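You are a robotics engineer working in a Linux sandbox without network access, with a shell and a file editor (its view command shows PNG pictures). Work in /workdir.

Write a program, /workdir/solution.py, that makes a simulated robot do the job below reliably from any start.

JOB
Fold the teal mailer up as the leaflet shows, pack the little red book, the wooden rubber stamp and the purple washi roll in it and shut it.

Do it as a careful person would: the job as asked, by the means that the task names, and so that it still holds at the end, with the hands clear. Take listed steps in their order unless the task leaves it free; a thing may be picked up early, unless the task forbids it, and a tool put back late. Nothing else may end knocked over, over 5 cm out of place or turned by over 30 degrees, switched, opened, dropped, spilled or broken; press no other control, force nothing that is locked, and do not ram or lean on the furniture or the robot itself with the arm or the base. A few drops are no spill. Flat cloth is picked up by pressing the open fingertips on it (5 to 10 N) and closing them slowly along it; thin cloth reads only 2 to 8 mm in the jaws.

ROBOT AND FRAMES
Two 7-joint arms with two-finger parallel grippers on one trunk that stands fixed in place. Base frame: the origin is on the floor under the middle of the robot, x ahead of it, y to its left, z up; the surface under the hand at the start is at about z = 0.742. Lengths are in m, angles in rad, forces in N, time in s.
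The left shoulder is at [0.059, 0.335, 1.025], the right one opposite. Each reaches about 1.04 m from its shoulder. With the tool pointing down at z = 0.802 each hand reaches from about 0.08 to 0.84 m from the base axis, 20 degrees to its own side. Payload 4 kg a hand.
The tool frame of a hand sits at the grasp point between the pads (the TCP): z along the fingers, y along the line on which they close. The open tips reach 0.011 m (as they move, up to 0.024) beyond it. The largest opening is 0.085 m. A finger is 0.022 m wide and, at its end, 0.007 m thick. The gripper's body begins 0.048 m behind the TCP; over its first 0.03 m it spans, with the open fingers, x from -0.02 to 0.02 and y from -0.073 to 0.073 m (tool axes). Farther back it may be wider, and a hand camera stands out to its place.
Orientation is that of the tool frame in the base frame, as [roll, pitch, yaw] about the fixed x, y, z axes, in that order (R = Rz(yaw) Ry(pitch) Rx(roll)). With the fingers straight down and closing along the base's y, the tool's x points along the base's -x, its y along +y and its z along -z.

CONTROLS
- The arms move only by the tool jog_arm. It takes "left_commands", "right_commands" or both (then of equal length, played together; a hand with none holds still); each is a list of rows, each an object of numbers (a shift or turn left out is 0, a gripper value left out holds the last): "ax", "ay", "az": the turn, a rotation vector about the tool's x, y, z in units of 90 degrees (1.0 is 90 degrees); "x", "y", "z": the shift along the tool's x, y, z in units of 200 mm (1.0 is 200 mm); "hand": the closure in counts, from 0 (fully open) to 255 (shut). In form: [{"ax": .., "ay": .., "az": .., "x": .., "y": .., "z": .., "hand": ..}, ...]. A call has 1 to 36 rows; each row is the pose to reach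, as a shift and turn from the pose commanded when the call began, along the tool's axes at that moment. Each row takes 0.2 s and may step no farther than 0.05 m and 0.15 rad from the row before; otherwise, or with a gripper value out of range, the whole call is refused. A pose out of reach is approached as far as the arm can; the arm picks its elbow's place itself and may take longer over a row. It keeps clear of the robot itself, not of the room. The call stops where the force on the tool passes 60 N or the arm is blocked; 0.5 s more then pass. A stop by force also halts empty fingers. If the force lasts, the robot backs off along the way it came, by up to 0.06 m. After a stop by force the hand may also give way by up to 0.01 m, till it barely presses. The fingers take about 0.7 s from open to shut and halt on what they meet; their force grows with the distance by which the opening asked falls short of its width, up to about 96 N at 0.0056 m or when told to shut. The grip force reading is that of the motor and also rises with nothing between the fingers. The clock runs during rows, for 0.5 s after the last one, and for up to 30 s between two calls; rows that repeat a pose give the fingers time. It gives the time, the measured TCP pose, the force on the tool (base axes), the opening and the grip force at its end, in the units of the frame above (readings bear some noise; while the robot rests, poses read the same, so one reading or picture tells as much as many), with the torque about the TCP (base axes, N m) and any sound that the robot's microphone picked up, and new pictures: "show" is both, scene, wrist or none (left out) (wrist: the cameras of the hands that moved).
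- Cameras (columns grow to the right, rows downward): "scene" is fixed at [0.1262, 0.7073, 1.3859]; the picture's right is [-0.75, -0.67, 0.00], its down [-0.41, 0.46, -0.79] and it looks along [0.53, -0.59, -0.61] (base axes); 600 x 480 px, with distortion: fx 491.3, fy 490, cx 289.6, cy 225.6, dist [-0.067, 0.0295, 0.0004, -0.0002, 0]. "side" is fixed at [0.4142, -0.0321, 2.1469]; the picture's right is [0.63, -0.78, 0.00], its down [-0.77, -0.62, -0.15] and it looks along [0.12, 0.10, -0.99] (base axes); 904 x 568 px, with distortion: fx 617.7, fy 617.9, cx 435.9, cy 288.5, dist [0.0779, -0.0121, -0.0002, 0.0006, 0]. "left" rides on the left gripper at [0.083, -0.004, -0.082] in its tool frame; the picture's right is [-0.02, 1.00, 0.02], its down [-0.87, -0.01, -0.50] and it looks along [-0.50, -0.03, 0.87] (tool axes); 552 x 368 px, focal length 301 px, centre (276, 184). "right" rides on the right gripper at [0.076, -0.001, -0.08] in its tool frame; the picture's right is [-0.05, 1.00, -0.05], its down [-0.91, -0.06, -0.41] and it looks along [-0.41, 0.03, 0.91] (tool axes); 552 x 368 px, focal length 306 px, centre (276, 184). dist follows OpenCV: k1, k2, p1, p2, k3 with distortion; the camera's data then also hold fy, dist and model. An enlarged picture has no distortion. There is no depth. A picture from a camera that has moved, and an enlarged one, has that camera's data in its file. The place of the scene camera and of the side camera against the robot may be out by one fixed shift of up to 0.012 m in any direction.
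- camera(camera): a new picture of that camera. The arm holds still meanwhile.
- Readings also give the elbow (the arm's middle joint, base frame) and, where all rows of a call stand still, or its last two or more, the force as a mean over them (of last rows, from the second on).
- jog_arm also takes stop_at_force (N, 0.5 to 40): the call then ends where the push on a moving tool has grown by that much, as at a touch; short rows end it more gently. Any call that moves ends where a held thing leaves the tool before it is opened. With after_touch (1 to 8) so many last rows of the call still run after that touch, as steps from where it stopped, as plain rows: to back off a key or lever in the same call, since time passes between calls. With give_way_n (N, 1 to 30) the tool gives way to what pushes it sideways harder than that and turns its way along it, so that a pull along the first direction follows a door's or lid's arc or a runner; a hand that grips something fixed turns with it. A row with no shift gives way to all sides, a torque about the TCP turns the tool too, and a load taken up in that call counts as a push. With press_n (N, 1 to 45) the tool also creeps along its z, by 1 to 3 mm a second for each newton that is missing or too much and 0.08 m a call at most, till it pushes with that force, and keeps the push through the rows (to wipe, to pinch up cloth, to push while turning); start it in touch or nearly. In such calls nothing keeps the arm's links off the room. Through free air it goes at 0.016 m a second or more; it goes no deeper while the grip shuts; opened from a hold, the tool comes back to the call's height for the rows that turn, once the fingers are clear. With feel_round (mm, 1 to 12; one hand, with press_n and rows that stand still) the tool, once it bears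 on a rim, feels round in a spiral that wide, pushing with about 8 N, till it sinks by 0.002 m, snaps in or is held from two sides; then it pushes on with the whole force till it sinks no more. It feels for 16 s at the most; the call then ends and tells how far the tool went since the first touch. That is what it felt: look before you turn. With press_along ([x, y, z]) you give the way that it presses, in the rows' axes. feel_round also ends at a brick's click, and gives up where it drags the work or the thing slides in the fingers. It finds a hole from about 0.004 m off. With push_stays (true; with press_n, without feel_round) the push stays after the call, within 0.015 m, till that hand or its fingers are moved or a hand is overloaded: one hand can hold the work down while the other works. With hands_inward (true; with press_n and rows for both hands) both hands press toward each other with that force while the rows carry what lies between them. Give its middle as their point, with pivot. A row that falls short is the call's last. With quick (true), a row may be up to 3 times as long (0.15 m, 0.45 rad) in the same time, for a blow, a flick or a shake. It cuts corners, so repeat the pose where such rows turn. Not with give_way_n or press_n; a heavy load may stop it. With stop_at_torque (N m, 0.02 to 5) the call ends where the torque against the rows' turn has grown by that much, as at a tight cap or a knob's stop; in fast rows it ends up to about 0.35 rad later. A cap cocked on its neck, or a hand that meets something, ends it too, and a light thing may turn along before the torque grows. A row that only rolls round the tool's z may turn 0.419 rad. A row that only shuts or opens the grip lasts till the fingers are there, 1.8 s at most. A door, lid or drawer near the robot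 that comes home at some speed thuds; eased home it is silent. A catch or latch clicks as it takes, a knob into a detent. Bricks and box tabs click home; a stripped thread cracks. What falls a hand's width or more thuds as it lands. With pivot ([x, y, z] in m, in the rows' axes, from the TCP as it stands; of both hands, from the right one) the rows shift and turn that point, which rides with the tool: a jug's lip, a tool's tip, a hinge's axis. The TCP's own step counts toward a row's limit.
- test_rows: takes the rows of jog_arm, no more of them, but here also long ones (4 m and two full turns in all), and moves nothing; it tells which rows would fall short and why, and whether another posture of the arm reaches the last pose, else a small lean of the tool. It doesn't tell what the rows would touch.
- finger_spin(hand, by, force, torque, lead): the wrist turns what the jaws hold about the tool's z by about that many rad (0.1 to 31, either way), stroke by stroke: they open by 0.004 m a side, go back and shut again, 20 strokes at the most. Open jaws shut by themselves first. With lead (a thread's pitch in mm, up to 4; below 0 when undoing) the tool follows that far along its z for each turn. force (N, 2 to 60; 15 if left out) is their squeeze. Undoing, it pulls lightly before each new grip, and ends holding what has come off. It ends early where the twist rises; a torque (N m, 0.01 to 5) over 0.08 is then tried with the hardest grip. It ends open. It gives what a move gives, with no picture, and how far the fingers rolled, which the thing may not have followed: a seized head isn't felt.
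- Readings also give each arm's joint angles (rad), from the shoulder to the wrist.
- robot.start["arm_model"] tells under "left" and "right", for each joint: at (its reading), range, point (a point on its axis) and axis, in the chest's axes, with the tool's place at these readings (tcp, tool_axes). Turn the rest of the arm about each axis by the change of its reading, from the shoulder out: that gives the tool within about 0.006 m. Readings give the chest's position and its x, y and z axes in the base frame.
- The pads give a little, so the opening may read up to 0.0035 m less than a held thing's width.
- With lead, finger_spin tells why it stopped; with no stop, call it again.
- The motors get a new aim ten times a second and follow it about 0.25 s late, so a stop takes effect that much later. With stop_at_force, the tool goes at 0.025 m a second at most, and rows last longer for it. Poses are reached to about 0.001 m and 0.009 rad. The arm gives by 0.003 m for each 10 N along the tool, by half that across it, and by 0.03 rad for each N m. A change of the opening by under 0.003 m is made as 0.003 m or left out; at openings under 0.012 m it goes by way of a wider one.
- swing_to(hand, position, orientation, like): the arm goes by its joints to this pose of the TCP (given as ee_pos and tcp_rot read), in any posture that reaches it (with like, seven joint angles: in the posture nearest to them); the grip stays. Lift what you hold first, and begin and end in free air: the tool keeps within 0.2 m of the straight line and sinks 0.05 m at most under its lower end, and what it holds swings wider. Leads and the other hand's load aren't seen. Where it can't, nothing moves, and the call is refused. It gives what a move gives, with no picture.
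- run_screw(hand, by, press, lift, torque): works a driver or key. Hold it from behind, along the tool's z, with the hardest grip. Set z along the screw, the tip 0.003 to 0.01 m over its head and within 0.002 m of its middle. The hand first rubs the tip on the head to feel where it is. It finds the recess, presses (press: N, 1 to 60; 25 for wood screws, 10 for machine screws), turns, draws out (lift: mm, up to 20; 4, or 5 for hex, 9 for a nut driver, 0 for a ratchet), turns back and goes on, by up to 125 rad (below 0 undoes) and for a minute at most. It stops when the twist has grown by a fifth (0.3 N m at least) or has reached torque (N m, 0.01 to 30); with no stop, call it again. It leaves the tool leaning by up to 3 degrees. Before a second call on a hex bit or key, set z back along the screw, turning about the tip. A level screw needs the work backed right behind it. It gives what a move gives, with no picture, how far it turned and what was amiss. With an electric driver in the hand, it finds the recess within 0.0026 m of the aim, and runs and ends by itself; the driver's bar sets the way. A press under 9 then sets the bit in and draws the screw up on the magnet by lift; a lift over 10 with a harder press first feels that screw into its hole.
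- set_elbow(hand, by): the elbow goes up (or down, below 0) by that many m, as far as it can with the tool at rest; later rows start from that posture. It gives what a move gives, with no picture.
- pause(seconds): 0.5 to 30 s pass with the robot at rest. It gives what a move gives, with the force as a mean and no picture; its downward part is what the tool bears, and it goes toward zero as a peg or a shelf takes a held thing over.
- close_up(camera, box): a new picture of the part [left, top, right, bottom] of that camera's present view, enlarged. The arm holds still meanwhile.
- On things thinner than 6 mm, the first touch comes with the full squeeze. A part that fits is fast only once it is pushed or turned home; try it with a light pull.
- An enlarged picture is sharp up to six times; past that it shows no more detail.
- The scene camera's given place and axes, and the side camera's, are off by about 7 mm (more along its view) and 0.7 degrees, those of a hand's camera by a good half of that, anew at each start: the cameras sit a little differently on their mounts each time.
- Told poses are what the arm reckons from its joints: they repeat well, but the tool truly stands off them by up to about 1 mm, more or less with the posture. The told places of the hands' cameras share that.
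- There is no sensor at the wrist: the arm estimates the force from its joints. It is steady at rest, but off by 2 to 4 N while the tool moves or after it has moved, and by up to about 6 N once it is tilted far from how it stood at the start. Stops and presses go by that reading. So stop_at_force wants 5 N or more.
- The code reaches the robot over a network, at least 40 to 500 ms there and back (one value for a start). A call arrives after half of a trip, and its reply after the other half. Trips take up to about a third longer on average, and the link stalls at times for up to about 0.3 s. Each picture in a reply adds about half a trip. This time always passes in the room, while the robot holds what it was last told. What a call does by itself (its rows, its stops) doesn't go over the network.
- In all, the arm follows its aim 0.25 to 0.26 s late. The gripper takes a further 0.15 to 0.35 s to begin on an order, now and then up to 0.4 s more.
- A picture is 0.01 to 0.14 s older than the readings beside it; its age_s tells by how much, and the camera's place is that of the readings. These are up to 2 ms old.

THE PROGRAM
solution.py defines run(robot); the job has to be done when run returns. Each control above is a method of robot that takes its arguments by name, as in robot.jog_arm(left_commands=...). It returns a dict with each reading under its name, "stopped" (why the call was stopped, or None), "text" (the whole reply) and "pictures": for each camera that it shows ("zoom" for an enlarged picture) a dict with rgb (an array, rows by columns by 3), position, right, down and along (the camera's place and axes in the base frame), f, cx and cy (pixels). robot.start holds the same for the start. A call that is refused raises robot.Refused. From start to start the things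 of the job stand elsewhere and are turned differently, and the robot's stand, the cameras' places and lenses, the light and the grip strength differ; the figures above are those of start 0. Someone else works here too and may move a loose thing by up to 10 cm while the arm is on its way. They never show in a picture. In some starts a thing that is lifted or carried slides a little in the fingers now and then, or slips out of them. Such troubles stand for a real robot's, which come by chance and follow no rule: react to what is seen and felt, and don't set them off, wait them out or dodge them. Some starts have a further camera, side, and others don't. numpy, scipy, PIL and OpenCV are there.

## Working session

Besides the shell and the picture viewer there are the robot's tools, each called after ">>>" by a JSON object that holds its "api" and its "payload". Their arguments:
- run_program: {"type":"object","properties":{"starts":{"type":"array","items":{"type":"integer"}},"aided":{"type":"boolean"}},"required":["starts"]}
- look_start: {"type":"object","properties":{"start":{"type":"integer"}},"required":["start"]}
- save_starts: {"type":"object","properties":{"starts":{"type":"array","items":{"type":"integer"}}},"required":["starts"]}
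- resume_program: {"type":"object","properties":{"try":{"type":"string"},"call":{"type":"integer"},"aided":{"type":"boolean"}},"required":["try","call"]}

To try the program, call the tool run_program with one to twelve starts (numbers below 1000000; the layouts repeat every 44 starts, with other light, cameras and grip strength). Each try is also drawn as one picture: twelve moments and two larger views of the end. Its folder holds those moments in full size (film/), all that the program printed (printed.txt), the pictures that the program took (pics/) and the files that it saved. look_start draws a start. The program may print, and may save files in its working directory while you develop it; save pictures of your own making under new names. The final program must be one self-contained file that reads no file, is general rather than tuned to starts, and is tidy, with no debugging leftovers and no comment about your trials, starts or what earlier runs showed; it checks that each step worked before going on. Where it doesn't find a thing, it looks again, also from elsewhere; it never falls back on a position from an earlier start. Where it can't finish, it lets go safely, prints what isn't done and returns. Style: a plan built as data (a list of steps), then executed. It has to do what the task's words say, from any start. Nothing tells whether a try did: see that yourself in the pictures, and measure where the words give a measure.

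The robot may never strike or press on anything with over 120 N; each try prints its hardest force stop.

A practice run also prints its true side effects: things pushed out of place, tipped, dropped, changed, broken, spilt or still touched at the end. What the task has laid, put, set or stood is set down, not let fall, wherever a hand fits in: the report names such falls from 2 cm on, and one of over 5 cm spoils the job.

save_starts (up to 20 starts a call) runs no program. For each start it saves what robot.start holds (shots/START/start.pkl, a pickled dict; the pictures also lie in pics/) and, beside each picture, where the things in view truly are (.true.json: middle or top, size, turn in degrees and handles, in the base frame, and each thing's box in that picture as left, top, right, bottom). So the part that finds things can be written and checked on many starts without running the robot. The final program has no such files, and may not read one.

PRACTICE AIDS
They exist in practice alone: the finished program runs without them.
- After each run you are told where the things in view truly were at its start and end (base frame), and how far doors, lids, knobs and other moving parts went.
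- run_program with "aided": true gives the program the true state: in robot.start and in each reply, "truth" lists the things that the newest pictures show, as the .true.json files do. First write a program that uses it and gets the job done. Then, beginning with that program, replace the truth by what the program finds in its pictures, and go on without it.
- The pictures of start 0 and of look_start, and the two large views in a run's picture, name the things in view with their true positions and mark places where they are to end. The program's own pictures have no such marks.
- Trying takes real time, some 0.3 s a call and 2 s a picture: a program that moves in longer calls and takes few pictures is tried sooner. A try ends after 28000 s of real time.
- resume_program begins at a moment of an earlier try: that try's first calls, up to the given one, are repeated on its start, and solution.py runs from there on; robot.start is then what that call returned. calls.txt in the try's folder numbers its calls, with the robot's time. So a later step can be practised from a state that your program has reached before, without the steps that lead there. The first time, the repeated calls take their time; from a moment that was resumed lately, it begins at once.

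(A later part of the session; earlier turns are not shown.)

```bash
cd /workdir && cat src/e_pack.py src/z_plan.py
```

```text
# ---------------------------------------------------------------- packing

TRAY = 6.0
Tray = namedtuple("Tray", "middle yaw left_edge")
GATE = (-30, -265)
VIEWPOINTS = [(500, -50), (450, -300), (700, -50), (500, 200), (300, -50)]
Berth = namedtuple("Berth", "spot lean tilt give play")
BERTHS = {
    "book": Berth((5, 12), -5, 0, (-8, 2), 6),
    "stamp": Berth((-23, -27), 0, 7, (-6, 14), 2),
    "roll": Berth((30, -29), -11, 8, (-13, 0), 4),
}


def spot_thing(job, name, view, around, reach):
    """Look for a thing that lies within reach of a place, and note it if it is there."""
    face = job.things[name].face if name in job.things else None
    thing = find_thing(view, LOOKS[name], face, np.array([*around[:2], job.mailer.origin[2] + TRAY]), reach)
    if thing:
        job.things[name] = thing
    return thing is not None


def seek(job, name):
    """Look for a thing from high up, from one place after another."""
    for x, y in VIEWPOINTS:
        travel(job, 290, right=over(job.mailer.from_base((x, y, 0))[:2], stance(90 - job.mailer.yaw), OPEN, 290))
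        if spot_thing(job, name, job.eyes.view("right"), (x, y - 100), 250):
            return
    raise Failed(f"the {name} is nowhere to be seen")


def astride_thing(job, name, height, width):
    """The right hand across a thing, with its camera clear of the lid's wing and its arm not cramped.

    The roll is taken clear of the tray's handles.
    """
    hands, thing = job.hands, job.things[name]
    spot = job.mailer.from_base(thing.top)[:2]
    camera = 70 + wrap(thing.yaw - job.mailer.yaw - 70, 180)
    if name == "roll":
        camera = min((150, 90), key=lambda c: abs(wrap(job.tray.yaw - job.mailer.yaw - c, 180)))
    now = stance_angles("right", hands.asked("right").rotation)[0]
    poses = {c: over(spot, turn(Z, c - 180) @ stance(180, (BERTHS[name].lean, 0)), width, height)
             for c in (camera, 45 + wrap(camera + 135)) if spot[1] + 105 * sin(c) < -170 or sin(c) <= 0}
    cramped = {c: np.hypot(*hands.shoulder_to_wrist("right", pose)[:2]) < FOLDED_ARM for c, pose in poses.items()}
    return poses[min(poses, key=lambda c: (cramped[c], abs(c - now) > 20))]


def at_gate(pose, height):
    """The place beside the box where the right hand has room to turn."""
    return over(GATE, pose.rotation, pose.width, height)


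def home_in(job, name):
    """Bring the open hand down over a thing, looking at each stage, till it is close above it."""
    hands = job.hands
    height = 40 if np.linalg.norm(job.mailer.from_base(job.things[name].top) - hands.tips("right")) < 50 else 110
    for _ in range(8):
        goal = astride_thing(job, name, height, min(OPEN, job.things[name].width + 20))
        if np.trace(goal.rotation.T @ hands.asked("right").rotation) < 1 + 2 * cos(25):
            travel(job, max(110, hands.tips("right")[2]), right=at_gate(hands.asked("right"), 110))
            hands.go("right", at_gate(goal, 110))
        travel(job, min(110, hands.tips("right")[2]), right=goal)
        aimed = job.things[name]
        if not spot_thing(job, name, job.eyes.view("right"), aimed.top, 130):
            seek(job, name)
            travel(job, 290, right=at_gate(hands.asked("right"), 110))
        off = np.linalg.norm(job.things[name].top - aimed.top) + abs(wrap(job.things[name].yaw - aimed.yaw, 180))
        if height < 110 and off < 8:
            return
        height = 40 if off < 40 else 110
    raise Failed(f"the hand does not get over the {name}")


def holds(job):
    hands = job.hands
    return hands.width("right") > hands.asked("right").width + 0.5 and hands.reading["right_gripper_force"] > 6


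def make_room(job):
    """A finger has come down on a neighbour: ease that aside with the thin end of the finger."""
    hands = job.hands
    eased = hands.shifted("right", 2 * Z)
    hands.go("right", eased, eased, *[eased._replace(width=width) for width in spread(eased.width, min(OPEN, eased.width + 16), 4)], rest=4)
    hands.go("right", hands.shifted("right", 25 * Z))


def take(job, name):
    """Grip a thing across its width and lift it. Gives the hand's view of the grip, or None if it missed."""
    hands = job.hands
    home_in(job, name)
    width = job.things[name].width
    hands.go("right", astride_thing(job, name, 32, width + 10), rest=2)
    low = astride_thing(job, name, TRAY + 4, width + 10)
    if not hands.go("right", low, step=5, stop_at_force=8):
        if hands.tips("right")[2] > tips_of(low)[2] + 5:
            return make_room(job)
        hands.go("right", hands.shifted("right", Z))
    for squeeze in (2, 5, 8):
        hands.go("right", hands.shifted("right", width=width - squeeze), rest=6)
        if holds(job) and hands.reading["right_gripper_force"] > 12:
            break
    grip = job.eyes.view("right")
    hands.go("right", hands.shifted("right", 32 * Z), step=16)
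    return grip if holds(job) else None


def slid_in_hand(job, name, grip):
    """How far the held thing has slid away from the camera since it was gripped; None if it is not there."""
    view = job.eyes.view("right")
    view.place, view.axes = grip.place, grip.axes
    likeness, slid = follow_face(grip, view, job.things[name])
    return slid if likeness > 0.45 and holds(job) else None


def set_down(job, pose, clearance):
    """Lower the held thing till it touches, and let go."""
    hands = job.hands
    hands.go("right", moved(pose, -3 * Z), step=3, stop_at_force=7)
    hands.go("right", hands.shifted("right", width=min(OPEN, hands.width("right") + clearance)), rest=5)


def put_back(job, name):
    """Lay a thing that sits badly in the fingers where it came from."""
    hands = job.hands
    held = hands.asked("right")
    down = astride_thing(job, name, TRAY + 3, held.width)
    hands.go("right", at_gate(held, 100), at_gate(down, 50), moved(down, 40 * Z), moved(down, 25 * Z), step=25)
    if holds(job):
        set_down(job, down, 10)
    hands.go("right", hands.shifted("right", 50 * Z))


def push_book_aside(job, x, width):
    """The open hand fits only in the middle of the box, so the book is slid to the left wall."""
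    hands, rotation, x = job.hands, stance(180, (-5, 0)), np.clip(x, -4, 6)
    stop = tips_at((0, 105, 25), stance(12, (0, 54)))
    hands.go("left", moved(stop, (0, 60, 90)), moved(stop, 30 * Y), stop)
    behind = over((x, BERTHS["book"].spot[1] - width / 2 - BACKING - 3), rotation, 0, CARD + 8)
    ahead = over((x, 75 - width - TIP), rotation, 0, CARD + 8)
    hands.go("right", hands.shifted("right", 25 * Z), hands.shifted("right", 30 * Z), hands.shifted("right", 30 * Z, 0), rest=5)
    hands.go("right", moved(behind, 18 * Z), behind, ahead, moved(ahead, -8 * Y), step=8)
    hands.go("left", moved(stop, (0, 80, 60)))


def box_is_fuller(job):
    """Look into the box from above. Tells whether more of its floor is covered than before."""
    hands = job.hands
    above = over((-15, 0), stance(180), OPEN, 105)
    hands.go("right", above, rest=3)
    floor = job.mailer.to_base(level_grid((10, 0, 12), 74, 2)[:, 17:-17])
    before, job.covered = job.covered, 4 * np.sum(1 - teal(job.eyes.view("right").colours(floor)))
    hands.go("right", at_gate(above, 110))
    return job.covered > before + 500


def carry_in(job, name, grip):
    """Carry the held thing to its place in the box. Tells whether it got into the box."""
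    hands, berth = job.hands, BERTHS[name]
    held, width = hands.asked("right"), hands.width("right")
    down = over(berth.spot, turn(X, -berth.tilt) @ stance(180, (berth.lean, 0)), held.width, CARD + 3)
    above = moved(down, (min(0, -15 - berth.spot[0]), 0, 95))
    if not (hands.go("right", at_gate(held, 42), at_gate(down, 42), step=25) and holds(job)):
        return False
    hands.go("right", moved(above, -180 * Y), above, step=25)
    job.look()
    if holds(job):
        slid = slid_in_hand(job, name, grip)
        if slid is None or abs(slid + np.clip(-slid, *berth.give)) > berth.play:
            put_back(job, name)
            return False
        down = moved(down, np.clip(-slid, *berth.give) * X)
        hands.go("right", moved(down, 78 * Z), moved(down, 20 * Z), step=25)
        set_down(job, down, 5)
        if name == "book":
            push_book_aside(job, tips_of(down)[0] + slid, width)
        hands.go("right", hands.shifted("right", 75 * Z), step=25)
    return box_is_fuller(job)


def pack(job, name):
    for _ in range(5):
        grip = take(job, name)
        if grip and carry_in(job, name, grip):
            return
    raise Failed(f"the {name} could not be carried to the box")


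def pack_under_lid(job, name):
    """Pack a thing whose place is at the back. If the hand has to brush the lid aside, the other holds the box down meanwhile."""
    hands, on_wall = job.hands, tips_at((-20, 91, 80), stance(12, (0, 54)))
    if job.mailer.bend["back"] + job.mailer.bend["lid"] < 88:
        return pack(job, name)
    job.look()
    hands.go("left", moved(on_wall, (0, 60, 30)), moved(on_wall, 25 * Z))
    hands.go("left", on_wall, step=5)
    press(job, "left", 12)
    pack(job, name)
    hands.go("left", moved(on_wall, 25 * Z), moved(on_wall, (20, 95, 25)), step=20)

# ---------------------------------------------------------------- the plan

TABLE = 742.0
USUAL_JOINTS = (-0.3, 0.5, -0.8, 1.5, 0.4, 1.4, 2.5)


class Job:
    """The robot and all that it knows of the work."""

    def __init__(self, robot):
        self.robot = robot
        self.mailer = Mailer((0, 0, TABLE))
        self.hands = Hands(robot, self.mailer)
        self.eyes = Eyes(robot, self.hands)
        self.things, self.tray, self.covered = {}, None, 0.0
        self.nearest, self.holder, self.locked = None, None, set()

    def lock(self, bends):
        """These creases are now held at these angles."""
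        self.mailer.bend.update(bends)
        self.locked |= bends.keys()

    def look(self, *worked, slid=None):
        return self.eyes.look(worked, slid or (1.5 if self.holder else 4), self.locked)

    def stands(self, name, least, most, *others):
        """Whether a crease is seen to be bent within these bounds, after work on it and maybe on others."""
        self.look(name, *others)
        return least <= self.mailer.bend[name] <= most

    def check(self, name, least, most, *others):
        if not self.stands(name, least, most, *others):
            raise Failed(f"the {name} panel stands at {self.mailer.bend[name]:.0f} degrees")

    def check_raised(self, name, least, most):
        """Check a wall that has been raised from flat."""
        self.check(name, -90, most)
        if self.mailer.bend[name] < least:
            self.mailer.bend.update({other: 0.0 for other in PANELS if other != name and hangs_on(other, name)})
            raise Missed(f"the {name} wall stays down")


def stand_ready(job):
    """Bring an arm that starts in an odd posture to the usual one."""
    hands = job.hands
    for hand in SIDE:
        if np.abs(np.subtract(hands.reading[hand + "_joint angles"], USUAL_JOINTS)).max() > 1.4:
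            hands.swing(hand, hands.asked(hand)._replace(rotation=stance(0)), USUAL_JOINTS[:6] + (-0.5,))


def find_mailer(job):
    """Find the flat blank in the first pictures, or else with the left hand's camera from above."""
    mailer, tracker, views = job.mailer, job.eyes.tracker, list(job.eyes.first.values())
    for viewpoint in [(560, 280), (560, 100), None]:
        match, found, view = max(((*find_blank(view, TABLE), view) for view in views), key=lambda result: result[0])
        if match > 0.55:
            break
        if viewpoint is None:
            raise Failed("the blank is nowhere to be seen")
        travel(job, 330, left=over(viewpoint, stance(0), OPEN, 330))
        views = [job.eyes.view("left"), job.eyes.view("scene")]
    mailer.origin, mailer.yaw = found.origin, found.yaw
    tracker.fit([view], (6, 4, 3, 2, 1.5))
    tracker.fit([other for other in views if other is not view], (14, 12, 9, 6, 4, 3, 2, 1.5))


def find_things(job):
    """Find the things. They lie in a row, which shows where their tray is and which way it runs."""
    for name in LOOKS:
        if not spot_thing(job, name, job.eyes.first["right"], (520, -170), 280):
            seek(job, name)
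    row = np.array([thing.top[:2] for thing in job.things.values()])
    middle = row.mean(axis=0)
    job.tray = Tray(middle, bearing(np.linalg.svd(row - middle)[2][0]), max(middle[1] + 60, row[:, 1].max() + 35))


def survey(job):
    """See the blank from two sides with each hand, which shows how the cameras sit, and feel the table's height."""
    hands, mailer = job.hands, job.mailer
    for x, camera, height in [(-30, 140, 190), (60, -20, 90)]:
        places = {hand: over((x, 145 * s - 40), stance(-s * camera - mailer.yaw), OPEN, height) for hand, s in SIDE.items()}
        travel(job, height, **{hand: hands.within_reach(hand, place) for hand, place in places.items()})
        if job.look(slid=0.1) < 0.7:
            raise Failed("the blank does not look as it should")
    hands.go_together({hand: [over((35 * s, 120 * s - 50), places[hand].rotation, 0, height) for height in (50, 16)]
                       for hand, s in SIDE.items()}, step=25, rest=3)
    hands.go_together({hand: [hands.shifted(hand, -17 * Z)] for hand in SIDE}, step=4)
    for hand in SIDE:
        press(job, hand, 13)
    felt = np.mean([hands.tips(hand)[2] for hand in SIDE]) - CARD
    hands.go_together({hand: [hands.shifted(hand, 60 * Z)] for hand in SIDE}, step=20)
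    job.eyes.tracker.felt_table(mailer.origin[2] + felt)


Step = namedtuple("Step", "what action arguments", defaults=[()])

PLAN = [
    Step("bring the arms to their usual posture", stand_ready),
    Step("find the blank", find_mailer),
    Step("find the things to pack", find_things),
    Step("measure where the blank lies", survey),
    Step("turn the blank to face the robot", square_up),
    Step("raise the front wall", raise_front),
    Step("set the blank straight again", straighten),
    Step("raise the back wall", raise_back),
    Step("crease the back wall", overfold_back),
    Step("take hold of the front wall", hold_front_wall, ["right"]),
    Step("draw the mailer out", place_mailer, [500, 230, 10, 305, 788]),
    Step("fold the left ears in", fold_ears, ["left"]),
    Step("change hands", hold_front_wall, ["left"]),
    Step("fold the right ears in", fold_ears, ["right"]),
    Step("set the back wall upright", square_back_wall, ["right"]),
    Step("raise the right outer wall", raise_side, ["right"]),
    Step("roll the right inner wall in", roll_side, ["right"]),
    Step("change hands", hold_front_wall, ["right"]),
    Step("raise the left outer wall", raise_side, ["left"]),
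    Step("roll the left inner wall in", roll_side, ["left"]),
    Step("draw the box to the tray", place_mailer, [490, 200, 0, 235, 700]),
    Step("let go of the front wall", leave_front_wall),
    Step("pack the book", pack, ["book"]),
    Step("pack the stamp", pack, ["stamp"]),
    Step("pack the washi roll", pack_under_lid, ["roll"]),
    Step("take hold of the lid", hold_flap, ["left"]),
    Step("fold the right wing in", fold_wing, ["right"]),
    Step("change hands", hold_flap, ["right"]),
    Step("fold the left wing in", fold_wing, ["left"]),
    Step("fold the tuck flap in", fold_flap),
    Step("change hands", take_ridge),
    Step("tuck the flap in", tuck_flap_in),
    Step("press the lid home", press_lid_home),
]


def let_go_safely(job, hand):
    """Set down whatever a hand carries, open its fingers and draw it clear."""
    hands = job.hands
    hands.take_aim_from_reading(hand)
    if hand == "right" and holds(job) and hands.width(hand) > 12:
        hands.go(hand, hands.shifted(hand, -hands.tips(hand)[2] * Z), step=5, stop_at_force=7)
    opened = hands.shifted(hand, width=min(OPEN, hands.width(hand) + 10))
    hands.go(hand, opened, rest=5)
    hands.go(hand, drawn_back(opened, 20), step=5)
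    hands.go(hand, drawn_back(opened, 80), moved(drawn_back(opened, 80), 60 * Z), step=5, stop_at_force=25)


def carry_out(job, step):
    for _ in range(2):
        with suppress(Missed):
            return step.action(job, *step.arguments)
    return step.action(job, *step.arguments)


def run(robot):
    job = Job(robot)
    for index, step in enumerate(PLAN):
        try:
            carry_out(job, step)
        except (Failed, robot.Refused) as trouble:
            print(f"Could not {step.what}: {trouble}.")
            print("Not done: " + "; ".join(left.what for left in PLAN[index:]) + ".")
            for hand in sorted(SIDE, key=lambda hand: hand == job.holder):
                with suppress(Failed, robot.Refused):
                    let_go_safely(job, hand)
            return
    print("The mailer is folded, packed and shut.")
```

```bash
cd /workdir && cat src/f_shut.py; cat src/a_core.py
```

```text
# ---------------------------------------------------------------- shutting

LID = PANELS["flap"].hinge[0] - PANELS["lid"].hinge[0]
TUCKED = 122


def at_wing(mailer, hand, angle, give=0.0, radius=None):
    """The pose with one fingertip on a wing's back and the other behind the lid, which may give way by so much."""
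    s, crease = SIDE[hand], mailer.crease(hand + " wing", (188, 0))
    rotation = turn(Y, 90 - mailer.bend["back"] - mailer.bend["lid"]) @ stance(90 * s, (0, 55 * s))
    back, ahead = rotation[:, 1] * np.sign(rotation[:, 1] @ crease.up), crease.ahead(angle)
    tip = crease.back_face(angle, radius or np.interp(angle, (80, 150), (48, 32))) - ahead * finger_stands_out(rotation, back, ahead)
    width = (tip - crease.point) @ crease.up + CARD / 2 + np.interp(angle, (95, 125), (14, 0)) if angle > 90 else 64
    farther = np.interp(angle, (0, 60, 110, 150), (0, give, give, 0))
    return pad_at(tip + farther * crease.up, -crease.up, rotation, min(OPEN, width + farther))


def fold_wing(job, hand):
    """Roll a wing round with one finger and pinch it toward the lid, so that it springs back to square.

    A weak grip on the flap lets the lid give way before the finger, which then has to reach farther.
    """
    hands, mailer, name = job.hands, job.mailer, hand + " wing"
    give = np.interp(hands.reading[job.holder + "_gripper_force"], (15, 40), (14, 0))
    for _ in range(3):
        travel_round(job, **{hand: moved(at_wing(mailer, hand, -20), 70 * SIDE[hand] * Y)})
        job.look()
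        hands.go(hand, *[at_wing(mailer, hand, a, give) for a in (*spread(-20, 100, 8), *spread(105, 160, 5))], step=20, rest=24)
        hands.go(hand, *[at_wing(mailer, hand, a) for a in spread(150, 70, 8)], at_wing(mailer, hand, 40, radius=110))
        mailer.bend[name] = 93
        if job.stands(name, 84, 120):
            return
        if mailer.bend[name] < 40:
            give += 8
    job.check(name, 78, 120)


def at_flap(mailer, hand, width, **bends):
    """Where a hand is that has the tuck flap between its fingers, from the side."""
    s, state = SIDE[hand], mailer.bent(**bends)
    along = state.crease("flap").along(state.bend["flap"])
    camera, fingers = s * Y * sin(18) - along * cos(18), -s * Y * cos(18) - along * sin(18)
    return tips_at(state.spot("flap", (293, 60 * s, CARD / 2)), np.column_stack([camera, np.cross(fingers, camera), fingers]), width)


def hold_flap(job, hand):
    """Take the lid by its tuck flap, from the other hand if that holds it."""
    hands, mailer = job.hands, job.mailer
    astride = at_flap(mailer, hand, 60)
    hands.go_freely({hand: [drawn_back(astride, 100), drawn_back(astride, 50)]})
    job.look()
    hands.go(hand, *[at_flap(mailer, hand, width) for width in spread(60, 0.7, 6)], step=20, rest=4)
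    if job.holder:
        leave_flap(job, 30, 0)
    job.holder = hand
    job.look()


def leave_flap(job, width, spring):
    """Give the flap room to spring back, and draw the fingers off over its corner, away from the wing."""
    hands, hand, crease, angle = job.hands, job.holder, job.mailer.crease("flap"), job.mailer.bend["flap"]
    free = hands.shifted(hand, -spring * crease.ahead(angle), width + 2 * spring)
    hands.go(hand, *[hands.shifted(hand, width=width)] * 6, free, rest=4)
    hands.go(hand, *[moved(drawn_back(free, by), min(by, 20) * crease.along(angle)) for by in (8, 16, 24, 40, 100)])
    job.holder = None


def back_the_box(job, hand, y, z, lean):
    """Set the shut fingers against the back wall, so that the box cannot slide away."""
    s = SIDE[hand]
    backing = tips_at((72, y, z), stance(8, lean))
    job.hands.go_freely({hand: [moved(backing, (20, 200 * s - backing.tcp[1], 110)),
                                moved(backing, (20, 140 * s - backing.tcp[1], 0)), moved(backing, 20 * X)]})
    job.look()
    job.hands.go(hand, backing, step=8)


def stop_backing(job, hand):
    s, backing = SIDE[hand], job.hands.asked(hand)
    job.hands.go(hand, moved(backing, 12 * X), moved(backing, (20, 140 * s - backing.tcp[1], 0)),
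                 moved(backing, (20, 200 * s - backing.tcp[1], 110)))


def fold_flap(job):
    """Bend the flap and the lid together, so that their creases balance and do not shove the box."""
    mailer, start = job.mailer, job.mailer.bend["lid"]
    job.lock({"back": 90.5})
    back_the_box(job, "left", 80, 30, (3, 54))
    stages = [dict(flap=flap, lid=np.interp(flap, (0, 16, 88), (start, min(start + 14, 16), 16))) for flap in spread(0, 88, 4)]
    job.hands.go("right", *[moved(at_flap(mailer, "right", 0.7, **bends), -Z) for bends in stages], rest=5)
    if job.hands.width("right") < CARD / 2:
        raise Failed("the tuck flap slipped out of the fingers")
    mailer.bend.update(lid=15, flap=89)
    stop_backing(job, "left")
    job.check("lid", 0, 35, "flap")


def astride_ridge(mailer, radius, y, lid, flap, slack=0):
    """Where the left hand is that has one fingertip on the tuck flap, this far from its crease, and one on the lid."""
    state, rotation = mailer.bent(lid=lid, flap=flap), stance(90, (min(12, 48 - lid), 0))
    on_flap, inward = state.crease("flap", (0, y)).back_face(flap, radius), state.crease("lid").ahead(lid)
    width = (state.crease("lid").back_face(lid, 0) - on_flap) @ inward / (rotation[:, 1] @ inward)
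    return pad_at(on_flap, X, rotation, width + slack)


def take_ridge(job):
    """The left hand takes the lid over by its bent edge, which frees the right to back the box."""
    hands, mailer = job.hands, job.mailer
    astride = astride_ridge(mailer, 36, -20, mailer.bend["lid"], mailer.bend["flap"], 8)
    hands.go_freely({"left": [moved(astride, (0, 190, 50)), moved(astride, 50 * Z), moved(astride, 15 * Z)]})
    hands.go("left", astride, step=5)
    leave_flap(job, 10, 4)
    job.check("lid", -10, 35, "flap")
    back_the_box(job, "right", -30, 50, (17, -40))


def lower_ridge(job, goal):
    """Lower the lid toward this angle and squeeze the flap in, from wherever the fingertip bears on it now."""
    hands, mailer = job.hands, job.mailer
    tip = hands.tips("left") - hands.asked("left").rotation[:, 1] * hands.width("left") / 2
    crease = mailer.crease("flap", (0, tip[1]))
    offset = np.array([crease.out, crease.up]) @ (tip - crease.point)
    radius, lid, flap = np.linalg.norm(offset), mailer.bend["lid"], bearing(offset) + 2
    slack = hands.width("left") - astride_ridge(mailer, radius, tip[1], lid, flap).width
    last = min(goal, np.degrees(np.arccos((radius + 9) / LID)))
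    parts = {angle: ramp(angle, lid, max(42, lid + 4)) for angle in spread(lid, max(last, lid + 4), 1.5)}
    hands.go("left", *[astride_ridge(mailer, radius, tip[1], angle, flap + (TUCKED - flap) * part, slack * (1 - part))
                       for angle, part in parts.items()], rest=2)
    if np.linalg.norm(hands.force("left")) > 22:
        raise Failed("the lid is caught on the way down")
    mailer.bend.update(lid=last, flap=TUCKED - 3)
    job.check("lid", last - 15, last + 15, "flap")


def tuck_flap_in(job):
    """Bring the flap's edge in behind the front wall. One finger then stays over that wall as a guide while the other lowers the lid."""
    hands, mailer, y = job.hands, job.mailer, job.hands.tips("left")[1]

    def guiding(lid):
        guide, on_lid = np.array([np.interp(lid, (66, 84), (-57, -65)), y, 81]), mailer.crease("lid", (0, y)).back_face(lid, 61)
        span = on_lid - guide
        return pad_at(guide, X, stance(90, (-bearing(span[::2]), 0)), np.linalg.norm(span))

    lower_ridge(job, 44)
    lower_ridge(job, 67)
    hands.go("left", *map(guiding, spread(68, 89, 1.5)), step=3)
    stop_backing(job, "right")
    mailer.bend.update(lid=87, flap=92)
    job.check("flap", 68, 120)


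def press_lid_home(job):
    """Keep the lid down till its crease has set, and ease off slowly so that it does not spring up."""
    hands, above = job.hands, over((-40, 0), stance(90), 0, 100)
    for _ in range(2):
        hands.go("left", hands.shifted("left", 30 * Z), above, rest=4)
        hands.go("left", moved(above, -35 * Z), step=5, rest=60)
        home = hands.tips("left")[2] < 76
        job.mailer.bend.update(lid=90, flap=90)
        hands.go("left", moved(above, -15 * Z), step=2)
        hands.go("left", above, moved(above, (0, 100, 100)), step=15)
        if not home:
            raise Failed("the lid does not go all the way down")
        if job.stands("lid", 88, 97, "flap"):
            return
    job.check("lid", 85, 97, "flap")
"""Fold a roll-end mailer, pack three things in it and shut it.

Lengths are in mm and angles in degrees, except where the robot is spoken to. The work is laid out in
the mailer's frame: origin on the table under the middle of its floor, x to the lid, y to the left, z up.
"""
import re
from collections import namedtuple
from contextlib import suppress

import cv2
import numpy as np
from scipy.optimize import minimize
from scipy.spatial.transform import Rotation

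X, Y, Z = np.eye(3)
SIDE = {"left": 1, "right": -1}
OTHER = {"left": "right", "right": "left"}


class Failed(Exception):
    """A step did not do what it should."""


class Missed(Failed):
    """A wall did not come up with the finger. The step can be begun again."""


def sin(angle):
    return np.sin(np.radians(angle))


def cos(angle):
    return np.cos(np.radians(angle))


def bearing(vector):
    return np.degrees(np.arctan2(vector[1], vector[0]))


def wrap(angle, period=360):
    return (angle + period / 2) % period - period / 2


def turn(axis, angle=1.0):
    """The rotation about an axis by its length times the angle."""
    return Rotation.from_rotvec(np.radians(np.asarray(axis, float) * angle)).as_matrix()


def spread(first, last, step):
    """Even steps from first to last, both included."""
    return np.linspace(first, last, int(np.ceil(abs(last - first) / step)) + 1)


# ---------------------------------------------------------------- the mailer

CARD = 3.0
Panel = namedtuple("Panel", "parent hinge out outline")


def cut_blank():
    """The panels as they lie flat: parent, a point of the crease, the way out from it, the outline."""
    def panel(parent, hinge, out, outline, flip=(1, 1)):
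        return Panel(parent, np.append(np.multiply(hinge, flip), CARD / 2),
                     np.append(np.multiply(out, flip), 0.0), np.multiply(outline, flip).astype(float))

    def mirrored(half, flip):
        return half + [tuple(np.multiply(corner, flip)) for corner in reversed(half)]

    ear = [(63, 95), (131, 95), (128, 126), (114.5, 149.5), (66.5, 149.5), (63, 146)]
    inner = [(56.3, 177.9), (53.2, 249.5), (43, 249.5), (41, 252.5), (23, 252.5), (21, 249.5)]
    wing = [(135, 87), (137, 100), (143, 113), (152, 125), (165, 138), (182, 151), (218, 151), (240, 87)]
    front = [(-59, 95), (-132, 95), (-132, 12), (-123.5, 8.5), (-120, 2)]
    flap = [(246.7, 83), (293, 83), (303, 80), (310, 73), (313, 63)]
    panels = {
        "floor": panel(None, (0, 0), (1, 0), mirrored([(-59, 98.2), (59, 98.2)], (1, -1))),
        "front": panel("floor", (-59, 0), (-1, 0), mirrored(front, (1, -1))),
        "back": panel("floor", (59, 0), (1, 0), mirrored([(59, 95), (132, 95)], (1, -1))),
        "lid": panel("back", (132, 0), (1, 0), mirrored([(132, 87), (246.7, 87)], (1, -1))),
        "flap": panel("lid", (246.7, 0), (1, 0), mirrored(flap, (1, -1))),
    }
    for side, s in SIDE.items():
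        panels[side + " front ear"] = panel("front", (59, 95), (0, 1), ear, (-1, s))
        panels[side + " back ear"] = panel("back", (59, 95), (0, 1), ear, (1, s))
        panels[side + " outer"] = panel("floor", (0, 98.2), (0, 1), mirrored([(60.5, 98.2), (60.5, 171.3)], (-1, 1)), (1, s))
        panels[side + " top"] = panel(side + " outer", (0, 171.3), (0, 1), mirrored([(56.3, 171.3), (56.3, 177.9)], (-1, 1)), (1, s))
        panels[side + " inner"] = panel(side + " top", (0, 177.9), (0, 1), mirrored(inner, (-1, 1)), (1, s))
        panels[side + " wing"] = panel("lid", (132, 87), (0, 1), wing, (1, s))
    return panels


PANELS = cut_blank()


class Mailer:
    """What is known of the mailer: where it is and how far each crease is bent."""

    def __init__(self, origin=(0, 0, 0), yaw=0.0):
        self.origin = np.array(origin, float)
        self.yaw = yaw
        self.bend = dict.fromkeys(PANELS, 0.0)

    @property
    def axes(self):
        return turn(Z, self.yaw)

    def to_base(self, points):
        return np.asarray(points, float) @ self.axes.T + self.origin

    def from_base(self, points):
        return (np.asarray(points, float) - self.origin) @ self.axes

    def placements(self):
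        """For each panel, the rotation and shift that take it from lying flat to where it is now."""
        placed = {}
        for name, panel in PANELS.items():
            rotation, shift = placed.get(panel.parent, (np.eye(3), np.zeros(3)))
            bent = rotation @ turn(np.cross(panel.out, Z), self.bend[name])
            placed[name] = bent, shift + (rotation - bent) @ panel.hinge
        return placed

    def bent(self, **bends):
        """The mailer as it would be with these creases bent otherwise."""
        other = Mailer(self.origin, self.yaw)
        other.bend = {**self.bend, **bends}
        return other

    def spot(self, name, point):
        """Where a point of a panel, given as on the flat blank, is now."""
        rotation, shift = self.placements()[name]
        return rotation @ point + shift

    def crease(self, name, at=None):
        """A panel's crease as it stands now, abreast of the point of the flat blank that is given."""
        panel = PANELS[name]
        rotation, shift = self.placements()[panel.parent]
        point = panel.hinge if at is None else np.append(at, CARD / 2)
        point = point - panel.out * ((point - panel.hinge) @ panel.out)
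        return Crease(rotation @ point + shift, rotation @ panel.out, rotation @ Z)


class Crease(namedtuple("Crease", "point out up")):
    """A point on a crease, the way its panel runs when unbent, and the way it bends from there."""

    def along(self, angle):
        return self.out * cos(angle) + self.up * sin(angle)

    def ahead(self, angle):
        return self.along(angle + 90)

    def back_face(self, angle, radius):
        return self.point + radius * self.along(angle) - CARD / 2 * self.ahead(angle)

    def carry(self, point, angle):
        """Where a point gets to that turns about the crease by this angle."""
        return self.point + turn(np.cross(self.out, self.up), angle) @ (point - self.point)


# ---------------------------------------------------------------- the hands

SHOULDER = {hand: (59, 335 * s, 1025) for hand, s in SIDE.items()}
ARM, FOLDED_ARM, WRIST, OPEN = 705.0, 250.0, 310.0, 85.0
TIP, BACKING, HALF_FINGER = 7.0, 12.0, 11.0
Pose = namedtuple("Pose", "tcp rotation width")
SHORT = re.compile(r"as far as the arm can: row (\d+).*?short by ([\d.]+) m and ([\d.]+) rad")


def stance(camera, lean=(0, 0)):
    """A hand pointing down with its camera at this bearing, then leaning so far toward x and y."""
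    return turn([-lean[1], lean[0], 0]) @ turn(Z, camera) @ np.diag([1.0, -1.0, -1.0])


def stance_angles(hand, rotation):
    """The camera's bearing, within the wrist's range, and the lean of a hand."""
    up = -rotation[:, 2]
    lean = up[:2] / max(np.hypot(*up[:2]), 1e-9) * np.degrees(np.arccos(np.clip(up[2], -1, 1)))
    camera = bearing(turn([lean[1], -lean[0], 0]) @ rotation[:, 0])
    middle = -45 * SIDE[hand]
    return np.array([middle + wrap(camera - middle), *lean])


def tip_reach(width):
    """How far the fingertips stand beyond the TCP at this opening."""
    return 11 + 57 * (np.sqrt(1 - (max(width, 0) / 114 - 0.0976) ** 2) - 0.7617)


def tips_at(point, rotation, width=0.0):
    """The pose that puts the middle between the fingertips at the point."""
    return Pose(np.asarray(point, float) - rotation[:, 2] * tip_reach(width), rotation, width)


def tips_of(pose):
    return pose.tcp + pose.rotation[:, 2] * tip_reach(pose.width)


def finger_stands_out(rotation, back, direction):
    """How far a fingertip, whose back faces the given way, stands out in a direction from the end of its pad."""
    x, _, z = rotation.T @ direction
    y = back @ direction
    return max(HALF_FINGER * abs(x) + TIP * max(y, 0), 7 * abs(x) + BACKING * y - 9 * z)


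class Hands:
    """Moves the hands through poses that are given in the mailer's frame."""

    def __init__(self, robot, mailer):
        self.robot, self.mailer = robot, mailer
        self.reading = robot.start
        self.aim = {hand: self.read_pose(hand) for hand in SIDE}
        self.clicks = 0

    def read_pose(self, hand):
        return Pose(np.array(self.reading[hand + "_ee_pos"]) * 1000,
                    Rotation.from_euler("xyz", self.reading[hand + "_tcp_rot"]).as_matrix(),
                    self.reading[hand + "_gripper_width"] * 1000)

    def heard(self, reply):
        self.clicks += reply["text"].count("click")
        return reply

    def take_aim_from_reading(self, hand):
        self.aim[hand] = self.read_pose(hand)._replace(width=self.aim[hand].width)

    def swing(self, hand, pose, like):
        goal = Pose(self.mailer.to_base(pose.tcp), self.mailer.axes @ pose.rotation, self.aim[hand].width)
        self.reading = self.robot.swing_to(hand=hand, position=(goal.tcp / 1000).tolist(), like=list(like),
                                           orientation=Rotation.from_matrix(goal.rotation).as_euler("xyz").tolist())
        self.aim[hand] = goal

    def in_mailer_frame(self, pose):
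        return Pose(self.mailer.from_base(pose.tcp), self.mailer.axes.T @ pose.rotation, pose.width)

    def asked(self, hand):
        return self.in_mailer_frame(self.aim[hand])

    def tips(self, hand):
        return tips_of(self.in_mailer_frame(self.read_pose(hand)))

    def held_off(self, hand):
        """How far the fingertips are from where they were sent."""
        return self.tips(hand) - tips_of(self.asked(hand))

    def width(self, hand):
        return self.read_pose(hand).width

    def force(self, hand):
        return np.array(self.reading[hand + "_wrist_force"]) @ self.mailer.axes

    def shifted(self, hand, by=(0, 0, 0), width=None):
        pose = self.asked(hand)
        return Pose(pose.tcp + by, pose.rotation, pose.width if width is None else width)

    def shoulder_to_wrist(self, hand, pose):
        return pose.tcp - WRIST * pose.rotation[:, 2] - self.mailer.from_base(SHOULDER[hand])

    def within_reach(self, hand, pose):
        """The pose, drawn level toward the shoulder as far as the arm's length calls for."""
        wrist = self.shoulder_to_wrist(hand, pose)
        level = np.hypot(*wrist[:2])
        return pose._replace(tcp=pose.tcp - (wrist - wrist[2] * Z) * max(0, 1 - np.sqrt(ARM ** 2 - wrist[2] ** 2) / level))

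    def go(self, hand, *poses, **options):
        return self.go_together({hand: poses}, **options)

    def go_freely(self, paths):
        """A move that ends in free air, where it shows if the robot has shifted its aim on some earlier touch."""
        self.go_together(paths)
        for hand in paths:
            if np.linalg.norm(self.read_pose(hand).tcp - self.aim[hand].tcp) > 2.0:
                try:
                    self.swing(hand, self.asked(hand), self.reading[hand + "_joint angles"])
                except self.robot.Refused:
                    self.take_aim_from_reading(hand)

    def go_together(self, paths, step=40.0, rest=0, **options):
        """Follow a list of poses with each hand. Tells whether they got to the end without a touch or a loss."""
        rows, undisturbed = self.cut_into_rows(paths, step), True
        rows += rows[-1:] * rest
        while rows:
            chunk = rows[:36]
            commands = {hand + "_commands": [self.row(hand, poses[hand]) for poses in chunk] for hand in paths}
            self.reading = self.heard(self.robot.jog_arm(**commands, **options))
            self.aim.update(chunk[-1])
            stopped, short = self.reading["stopped"] or "", SHORT.search(self.reading["text"])
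            if not stopped and not short:
                rows = rows[36:]
                continue
            aims = dict(self.aim)
            for hand in SIDE:
                if hand in paths or stopped and np.linalg.norm(self.force(hand)) < 10:
                    self.take_aim_from_reading(hand)
            if "left the tool" in stopped:
                row = re.search(r"row (\d+)", stopped)
                rows, undisturbed = rows[(int(row[1]) if row else len(chunk)) - 1:], False
            elif stopped and "stop_at_force" in options:
                return False
            elif stopped or float(short[2]) > 0.008 or float(short[3]) > 0.12:
                raise Failed("a move fell short: " + (stopped or "out of reach"))
            else:
                rows = rows[int(short[1]):]
            paths = {hand: [self.in_mailer_frame(poses.get(hand, aims[hand])) for poses in rows] for hand in (SIDE if stopped else paths)}
            rows = self.cut_into_rows(paths, 40)
        return undisturbed

    def cut_into_rows(self, paths, step):
        rows, now = [], {hand: self.aim[hand] for hand in paths}
        for index in range(max(map(len, paths.values()))):
            legs, count = {}, 1
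            for hand, poses in paths.items():
                pose = poses[min(index, len(poses) - 1)]
                goal = Pose(self.mailer.to_base(pose.tcp), self.mailer.axes @ pose.rotation, pose.width)
                start, end = (np.array([*p.tcp, *stance_angles(hand, p.rotation), p.width]) for p in (now[hand], goal))
                change = end - start
                count = max(count, np.linalg.norm(change[:3]) / step, np.linalg.norm(change[3:6]) / 8.0)
                legs[hand], now[hand] = (start, change), goal
            count = int(np.ceil(count - 1e-6))
            while True:
                cut = [{hand: Pose(v[:3], stance(v[3], v[4:6]), v[6]) for hand, (start, change) in legs.items()
                        for v in [start + change * k / count]} for k in range(count + 1)]
                if all(np.trace(a[hand].rotation.T @ b[hand].rotation) > 1 + 2 * np.cos(0.146)
                       for a, b in zip(cut, cut[1:]) for hand in legs):
                    break
                count += 1
            rows += cut[1:]
        return rows

    def row(self, hand, pose):
        aim = self.aim[hand]
        shift = aim.rotation.T @ (pose.tcp - aim.tcp) / 200
        twist = Rotation.from_matrix(aim.rotation.T @ pose.rotation).as_rotvec() / (np.pi / 2)
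        closure = np.clip(255 * (1 - pose.width / OPEN), 0, 255)
        return dict(zip(("x", "y", "z", "ax", "ay", "az", "hand"), map(float, (*shift, *twist, closure))))
```

```bash
cd /workdir && cat dev/s; cat dev/b2; ls dev; ls runs/068_start1015 | head -30; sed -n 1,200p dev/harness.py 2>/dev/null | head -220
```

```text
#!/bin/bash
# dev/s RUN START first [last] : log of these steps
d=$(ls -d /workdir/runs/$(printf %03d $1)_start$2); echo "# $d" | sed 's/.workdir.runs.//'
awk -v a=$3 -v b=${4:-$3} '/^== /{p=($2>=a && $2<=b)} p' $d/log.txt | sed 's/ z-\?0 tilt 0//; s/   LOOK moved/ LOOK/; s/\([ (]\)-0\([ )]\)/\10\2/g' | cut -c1-170
#!/usr/bin/env python3
# dev/b2 [last] | dev/b2 RUN first [last]
import sys,glob,base64,pickle,py_compile,os
os.chdir('/workdir'); a=sys.argv[1:]; state=''; first=0; last=99
if len(a)==1: last=int(a[0])
if len(a)>=2:
    r=a[0].split(':'); d=glob.glob(f'runs/{int(r[0]):03d}_start'+(r[1] if len(r)>1 else '*'))[0]; first=int(a[1]); last=int(a[2]) if len(a)>2 else 99
    raw=open(glob.glob(f'{d}/**/state_{first:02d}.pkl',recursive=True)[0],'rb').read(); state=base64.b64encode(raw).decode()
    print('resume',os.path.basename(d),'call',pickle.loads(raw)['calls'])
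s='\n'.join(open(f).read().rstrip('\n')+'\n' for f in sorted(glob.glob('src/*.py')))
open('solution.py','w').write(s+f'\nDEV_STATE={state!r}\nDEV_FIRST={first}\nDEV_LAST={last}\nDEV_SIDE={"SIDE" in os.environ}\n'+open('dev/harness.py').read()); py_compile.compile('solution.py',doraise=True)
at
b
b2
d4
data.py
dl.py
dry.py
e1.py
e2.py
e3.py
ed.py
edge.py
final
final_046.py
final_051.py
final_055.py
final_060.py
final_067.py
find.py
harness.py
l
last
lay.py
lib.py
lifts
margins.py
mont.py
n
peek.py
probe.py
rect.py
s
t1.py
t2.py
t3.py
t4.py
t5.py
t6.py
trays.py
tt
v
x1.py
calls.txt
film
film.png
find_000_book.pkl
find_000_roll.pkl
find_000_stamp.pkl
find_002_roll.pkl
find_252_book.pkl
find_254_book.pkl
log.txt
look_006.pkl
look_010.pkl
look_018.pkl
look_023.pkl
look_035.pkl
look_046.pkl
look_056.pkl
look_064.pkl
look_075.pkl
look_081.pkl
look_090.pkl
look_113.pkl
look_119.pkl
look_124.pkl
look_128.pkl
look_132.pkl
look_138.pkl
look_141.pkl
look_147.pkl
look_154.pkl

# ================= dev harness
from scipy.optimize import least_squares
import pickle, base64, inspect, traceback, time
np.set_printoptions(precision=1, suppress=True, linewidth=200)
LOG = None; SHOWN={}
def log(*a):
    if LOG: print(*a, file=LOG, flush=True)
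    else: print(*a)
def short(n): return ''.join(w[0] for w in n.split()) if ' ' in n else n
TRUE = {'front':'front wall','back':'back wall','lid':'lid','flap':'tuck flap'}
for s_ in SIDE:
    TRUE.update({s_+' front ear':s_+' front ear',s_+' back ear':s_+' back ear',s_+' outer':s_+' outer wall',s_+' top':s_+' wall top',s_+' inner':s_+' inner wall',s_+' wing':s_+' lid wing'})
def fmt(v,p=1): return '('+' '.join(f'{x:.{p}f}' for x in v)+')'
class Spy:
    def __init__(s, robot, calls=0):
        s.robot=robot; s.calls=calls; s.start=robot.start; s.Refused=robot.Refused; s.job=None; s.T={}; s.note(robot.start)
    def note(s,r):
        for t in r.get('truth') or []: s.T[t['name'].replace('teal mailer ','')]=t
    def __getattr__(s,name):
        def call(**kw):
            r=getattr(s.robot,name)(**kw); s.calls+=1
            if name not in ('camera','close_up'): s.T={}
            s.note(r)
            if 'left_ee_pos' in r and s.job:
                H=s.job.hands; old=H.reading; H.reading=r; out=[]
                who=[f for f in inspect.stack(0)[1:6] if f.function not in ('go','go_together','call','send','swing')][0]
                for h in SIDE:
                    if h+'_commands' in kw or kw.get('hand')==h:
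                        e=''
                        if h+'_commands' in kw:
                            c=kw[h+'_commands'][-1]; a=H.aim[h]; p=a.tcp+a.rotation@np.array([c['x'],c['y'],c['z']])*200
                            e=' e'+fmt((H.read_pose(h).tcp-p)@s.job.mailer.axes)
                        out.append(f"{h[0].upper()}{fmt(H.tips(h))}{e} F{fmt(H.force(h),0)} w{H.width(h):.1f}"+(f" g{r[h+'_gripper_force']:.0f}" if r[h+'_gripper_force']>2 and H.width(h)>.5 else '')+(' T'+fmt(np.array(r[h+'_wrist_torque'])@s.job.mailer.axes) if np.linalg.norm(r[h+'_wrist_torque'])>.9 else '')+(' J'+fmt(r[h+'_joint angles']) if r['stopped'] or 'approached as' in r['text'] else ''))
                    elif np.linalg.norm(H.force(h))>7: out.append(f"{h[0]}F{fmt(H.force(h),0)}")
                H.reading=old
                log(f"{s.calls} {r['clock']:.0f}s {who.function}",*out)
                for l in r['text'].split('\n'):
                    if not l.startswith(('clock','left_','right_','chest')) and 'joints allow' not in l: log('   !',l[:200].split('; the commanded')[0])
            elif 'heard' in r['text']: log('   ! (in picture)',[l for l in r['text'].split('\n') if 'heard' in l])
            return r
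        return call
def true_pose(T,m):
    ref={'back wall':(59,0),'front wall':(-59,0),'left outer wall':(0,98.2),'right outer wall':(0,-98.2)}
    pairs=[(v,np.array(T[n]['pivot'][:2])*1000) for n,v in ref.items() if n in T]
    if 'teal mailer' not in T: return None
    c=np.array(T['teal mailer']['centre'][:2])*1000; y=T['teal mailer']['yaw']+90; pairs.append(((0,0),c))
    def res(p): return np.r_[np.concatenate([p[:2]+turn(Z,p[2])[:2,:2]@v-w for v,w in pairs]),wrap(p[2]-y)]
    return least_squares(res,[*c,wrap(y)]).x
NAMES={'book':'little red book','stamp':'wooden rubber stamp','roll':'purple washi roll'}
def pack_view(v): return {**v.__dict__,'rgb':cv2.imencode('.jpg',v.rgb.round().astype(np.uint8),[cv2.IMWRITE_JPEG_QUALITY,98,cv2.IMWRITE_JPEG_SAMPLING_FACTOR,cv2.IMWRITE_JPEG_SAMPLING_FACTOR_444])[1]}
JOB=[]; _follow=Tracker.follow; _find=find_thing; _place=Tracker.search_place
def truth_of(job):
    T=job.robot.T; p=true_pose(T,job.mailer)
    if p is None: return None
    m=job.mailer.bent(**{n:T[t]['now'] for n,t in TRUE.items() if t in T}); m.origin=np.array([*p[:2],job.true_z]); m.yaw=p[2]; return m
def follow(K,views,worked):
    if not JOB: return _follow(K,views,worked)
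    job=JOB[0]; R=job.robot; m=job.mailer; t=truth_of(job); T=R.T; b=m.bent(); t0=time.process_time()
    pickle.dump(dict(state=K.state(),cov=K.covariance,views=[pack_view(v) for v in views],worked=worked,truth=t and t.__dict__),open(f'look_{R.calls:03d}.pkl','wb'))
    share=_follow(K,views,worked); o=[f"{R.calls}   LOOK moved{fmt([*b.from_base(m.origin)[:2],m.yaw-b.yaw],0)} {share:.2f}"]
    if t:
        e=[*t.from_base(m.origin)[:2],m.yaw-t.yaw]
        if np.abs(e).max()>1.2: o.append('ERR'+fmt(e))
        if abs(m.origin[2]-SHOWN.get('z',0))>.4: SHOWN['z']=m.origin[2]; o.append(f'zerr{m.origin[2]-t.origin[2]:.1f}')
        if T['teal mailer']['tilt']>1: o.append(f"tilt {T['teal mailer']['tilt']}")
    for n in TRUE:
        e=m.bend[n]-t.bend[n] if t else 0
        if abs(m.bend[n]-SHOWN.get(n,0))>3 or abs(e-SHOWN.get(n+'e',0))>4: SHOWN.update({n:m.bend[n],n+'e':e}); o.append(f"{short(n)}={m.bend[n]:.0f}"+(f'[{t.bend[n]:.0f}]' if abs(e)>2.5 else ''))
    for k,n in NAMES.items():
        if t and n in T:
            c=t.from_base(np.array(T[n]['centre'])*1000)
            if abs(c[1])<100 and np.linalg.norm(c-SHOWN.get(k,0))>3: SHOWN[k]=c; o.append(k+fmt([*c,wrap(T[n]['yaw']-t.yaw,180)],0))
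    if time.process_time()-t0>3: o.append(f'cpu{time.process_time()-t0:.0f}')
    log(*o); return share
def search_place(K,views): log('   LOST'); _place(K,views)
Tracker.follow=follow; Tracker.search_place=search_place
def find_thing(view,look,face,foot,reach):
    f=_find(view,look,face,foot,reach)
    if JOB:
        job=JOB[0]; R=job.robot; k=[k for k in LOOKS if LOOKS[k] is look][0]; t=R.T.get(NAMES[k])
        pickle.dump(dict(view=pack_view(view),name=k,foot=foot,reach=reach,truth=t),open(f'find_{R.calls:03d}_{k}.pkl','wb'))
        if not f: log(f"{R.calls}   FIND {k} NONE",t and fmt([*job.mailer.from_base(np.array(t['centre'])*1000),t['tilt']],0)); return f
        log(f"{R.calls}   FIND {k} {f.match:.2f} {fmt([*job.mailer.from_base(f.top),wrap(f.yaw-job.mailer.yaw,180)],0)} w{f.width:.1f}",*(['ERR'+fmt([*(f.top-np.array([*t['centre'][:2],t['foot_top_z'][1]])*1000)@job.mailer.axes,wrap(f.yaw-t['yaw']+90*(k=='stamp'),180)*(k!='roll'),f.width-t['size'][k!='stamp']*1000],0),f"tilt{t['tilt']}"*(t['tilt']>1)] if t else []))
    return f
_ff=follow_face
def follow_face(a,b,thing):
    r=_ff(a,b,thing); job=JOB[0]; name=[k for k in job.things if job.things[k] is thing][0]; t=job.robot.T.get(NAMES[name])
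    pickle.dump(dict(grip=pack_view(a),view=pack_view(b),thing=tuple(thing)),open(f'seat_{job.robot.calls:03d}_{name}.pkl','wb'))
    log(f'   SEAT {r[0]:.2f} scale - {r[1]}',t and fmt(job.mailer.from_base(np.array(t['centre'])*1000)-job.hands.tips('right'))+f" tilt {t['tilt']}"); return r
_fuller=box_is_fuller
def box_is_fuller(job):
    r=_fuller(job); log(f'   COVERED {job.covered:.0f} {r}'); return r
class DryJob(Job):
    def look(job,*a,**k): return 1
    def stands(job,*a,**k): return True
DRY_SKIP=('find_mailer','square_up','find_things')
def dump_state(job):
    H=job.hands; K=job.eyes.tracker
    return dict(calls=job.robot.calls,mailer=job.mailer.__dict__,aim={h:tuple(p) for h,p in H.aim.items()},reading={k:v for k,v in H.reading.items() if k not in('pictures','truth')},
        errors=K.errors,cov=K.covariance,first={c:{**v.__dict__,'rgb':None} for c,v in job.eyes.first.items()},things={k:tuple(t) for k,t in job.things.items()},
        extra={k:(tuple(v) if k=='tray' and v is not None else v) for k,v in job.__dict__.items() if k not in ('robot','mailer','hands','eyes','things')})
def run(robot):
    global LOG
    LOG=open('log.txt','w'); st=pickle.loads(base64.b64decode(DEV_STATE)) if DEV_STATE else None
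    spy=Spy(robot,st['calls'] if st else 0)
    spy.start={**st['reading'],'pictures':{}} if st else {**robot.start,'pictures':{c:p for c,p in robot.start['pictures'].items() if c!='side' or DEV_SIDE}}
    job=Job(spy); spy.job=job; JOB.append(job)
    if st:
        job.mailer.__dict__.update(st['mailer']); job.hands.aim={h:Pose(*p) for h,p in st['aim'].items()}; job.__dict__.update(st['extra']); job.tray=Tray(*job.tray); job.things={k:Thing(*t) for k,t in st['things'].items()}
        job.eyes.tracker.errors=st['errors']; job.eyes.tracker.covariance=st['cov']
        for c,d in st['first'].items(): job.eyes.first[c]=v=View.__new__(View); v.__dict__.update(d)
    elif 'teal mailer' in spy.T: T=spy.T; job.true_z=(sum(T['teal mailer']['foot_top_z'])+T['teal mailer']['centre'][2])/3*1000-1.5
    try:
        for i in range(DEV_FIRST,len(PLAN)+1):
            pickle.dump(dump_state(job),open(f'state_{i:02d}.pkl','wb'))
            if i>DEV_LAST or i==len(PLAN): break
            log(f'== {i} {PLAN[i].what}'); carry_out(job,PLAN[i])
    except Exception as e: log(traceback.format_exc()[-(200 if isinstance(e,Failed) else 900):]); print('EXC',i,e)
```

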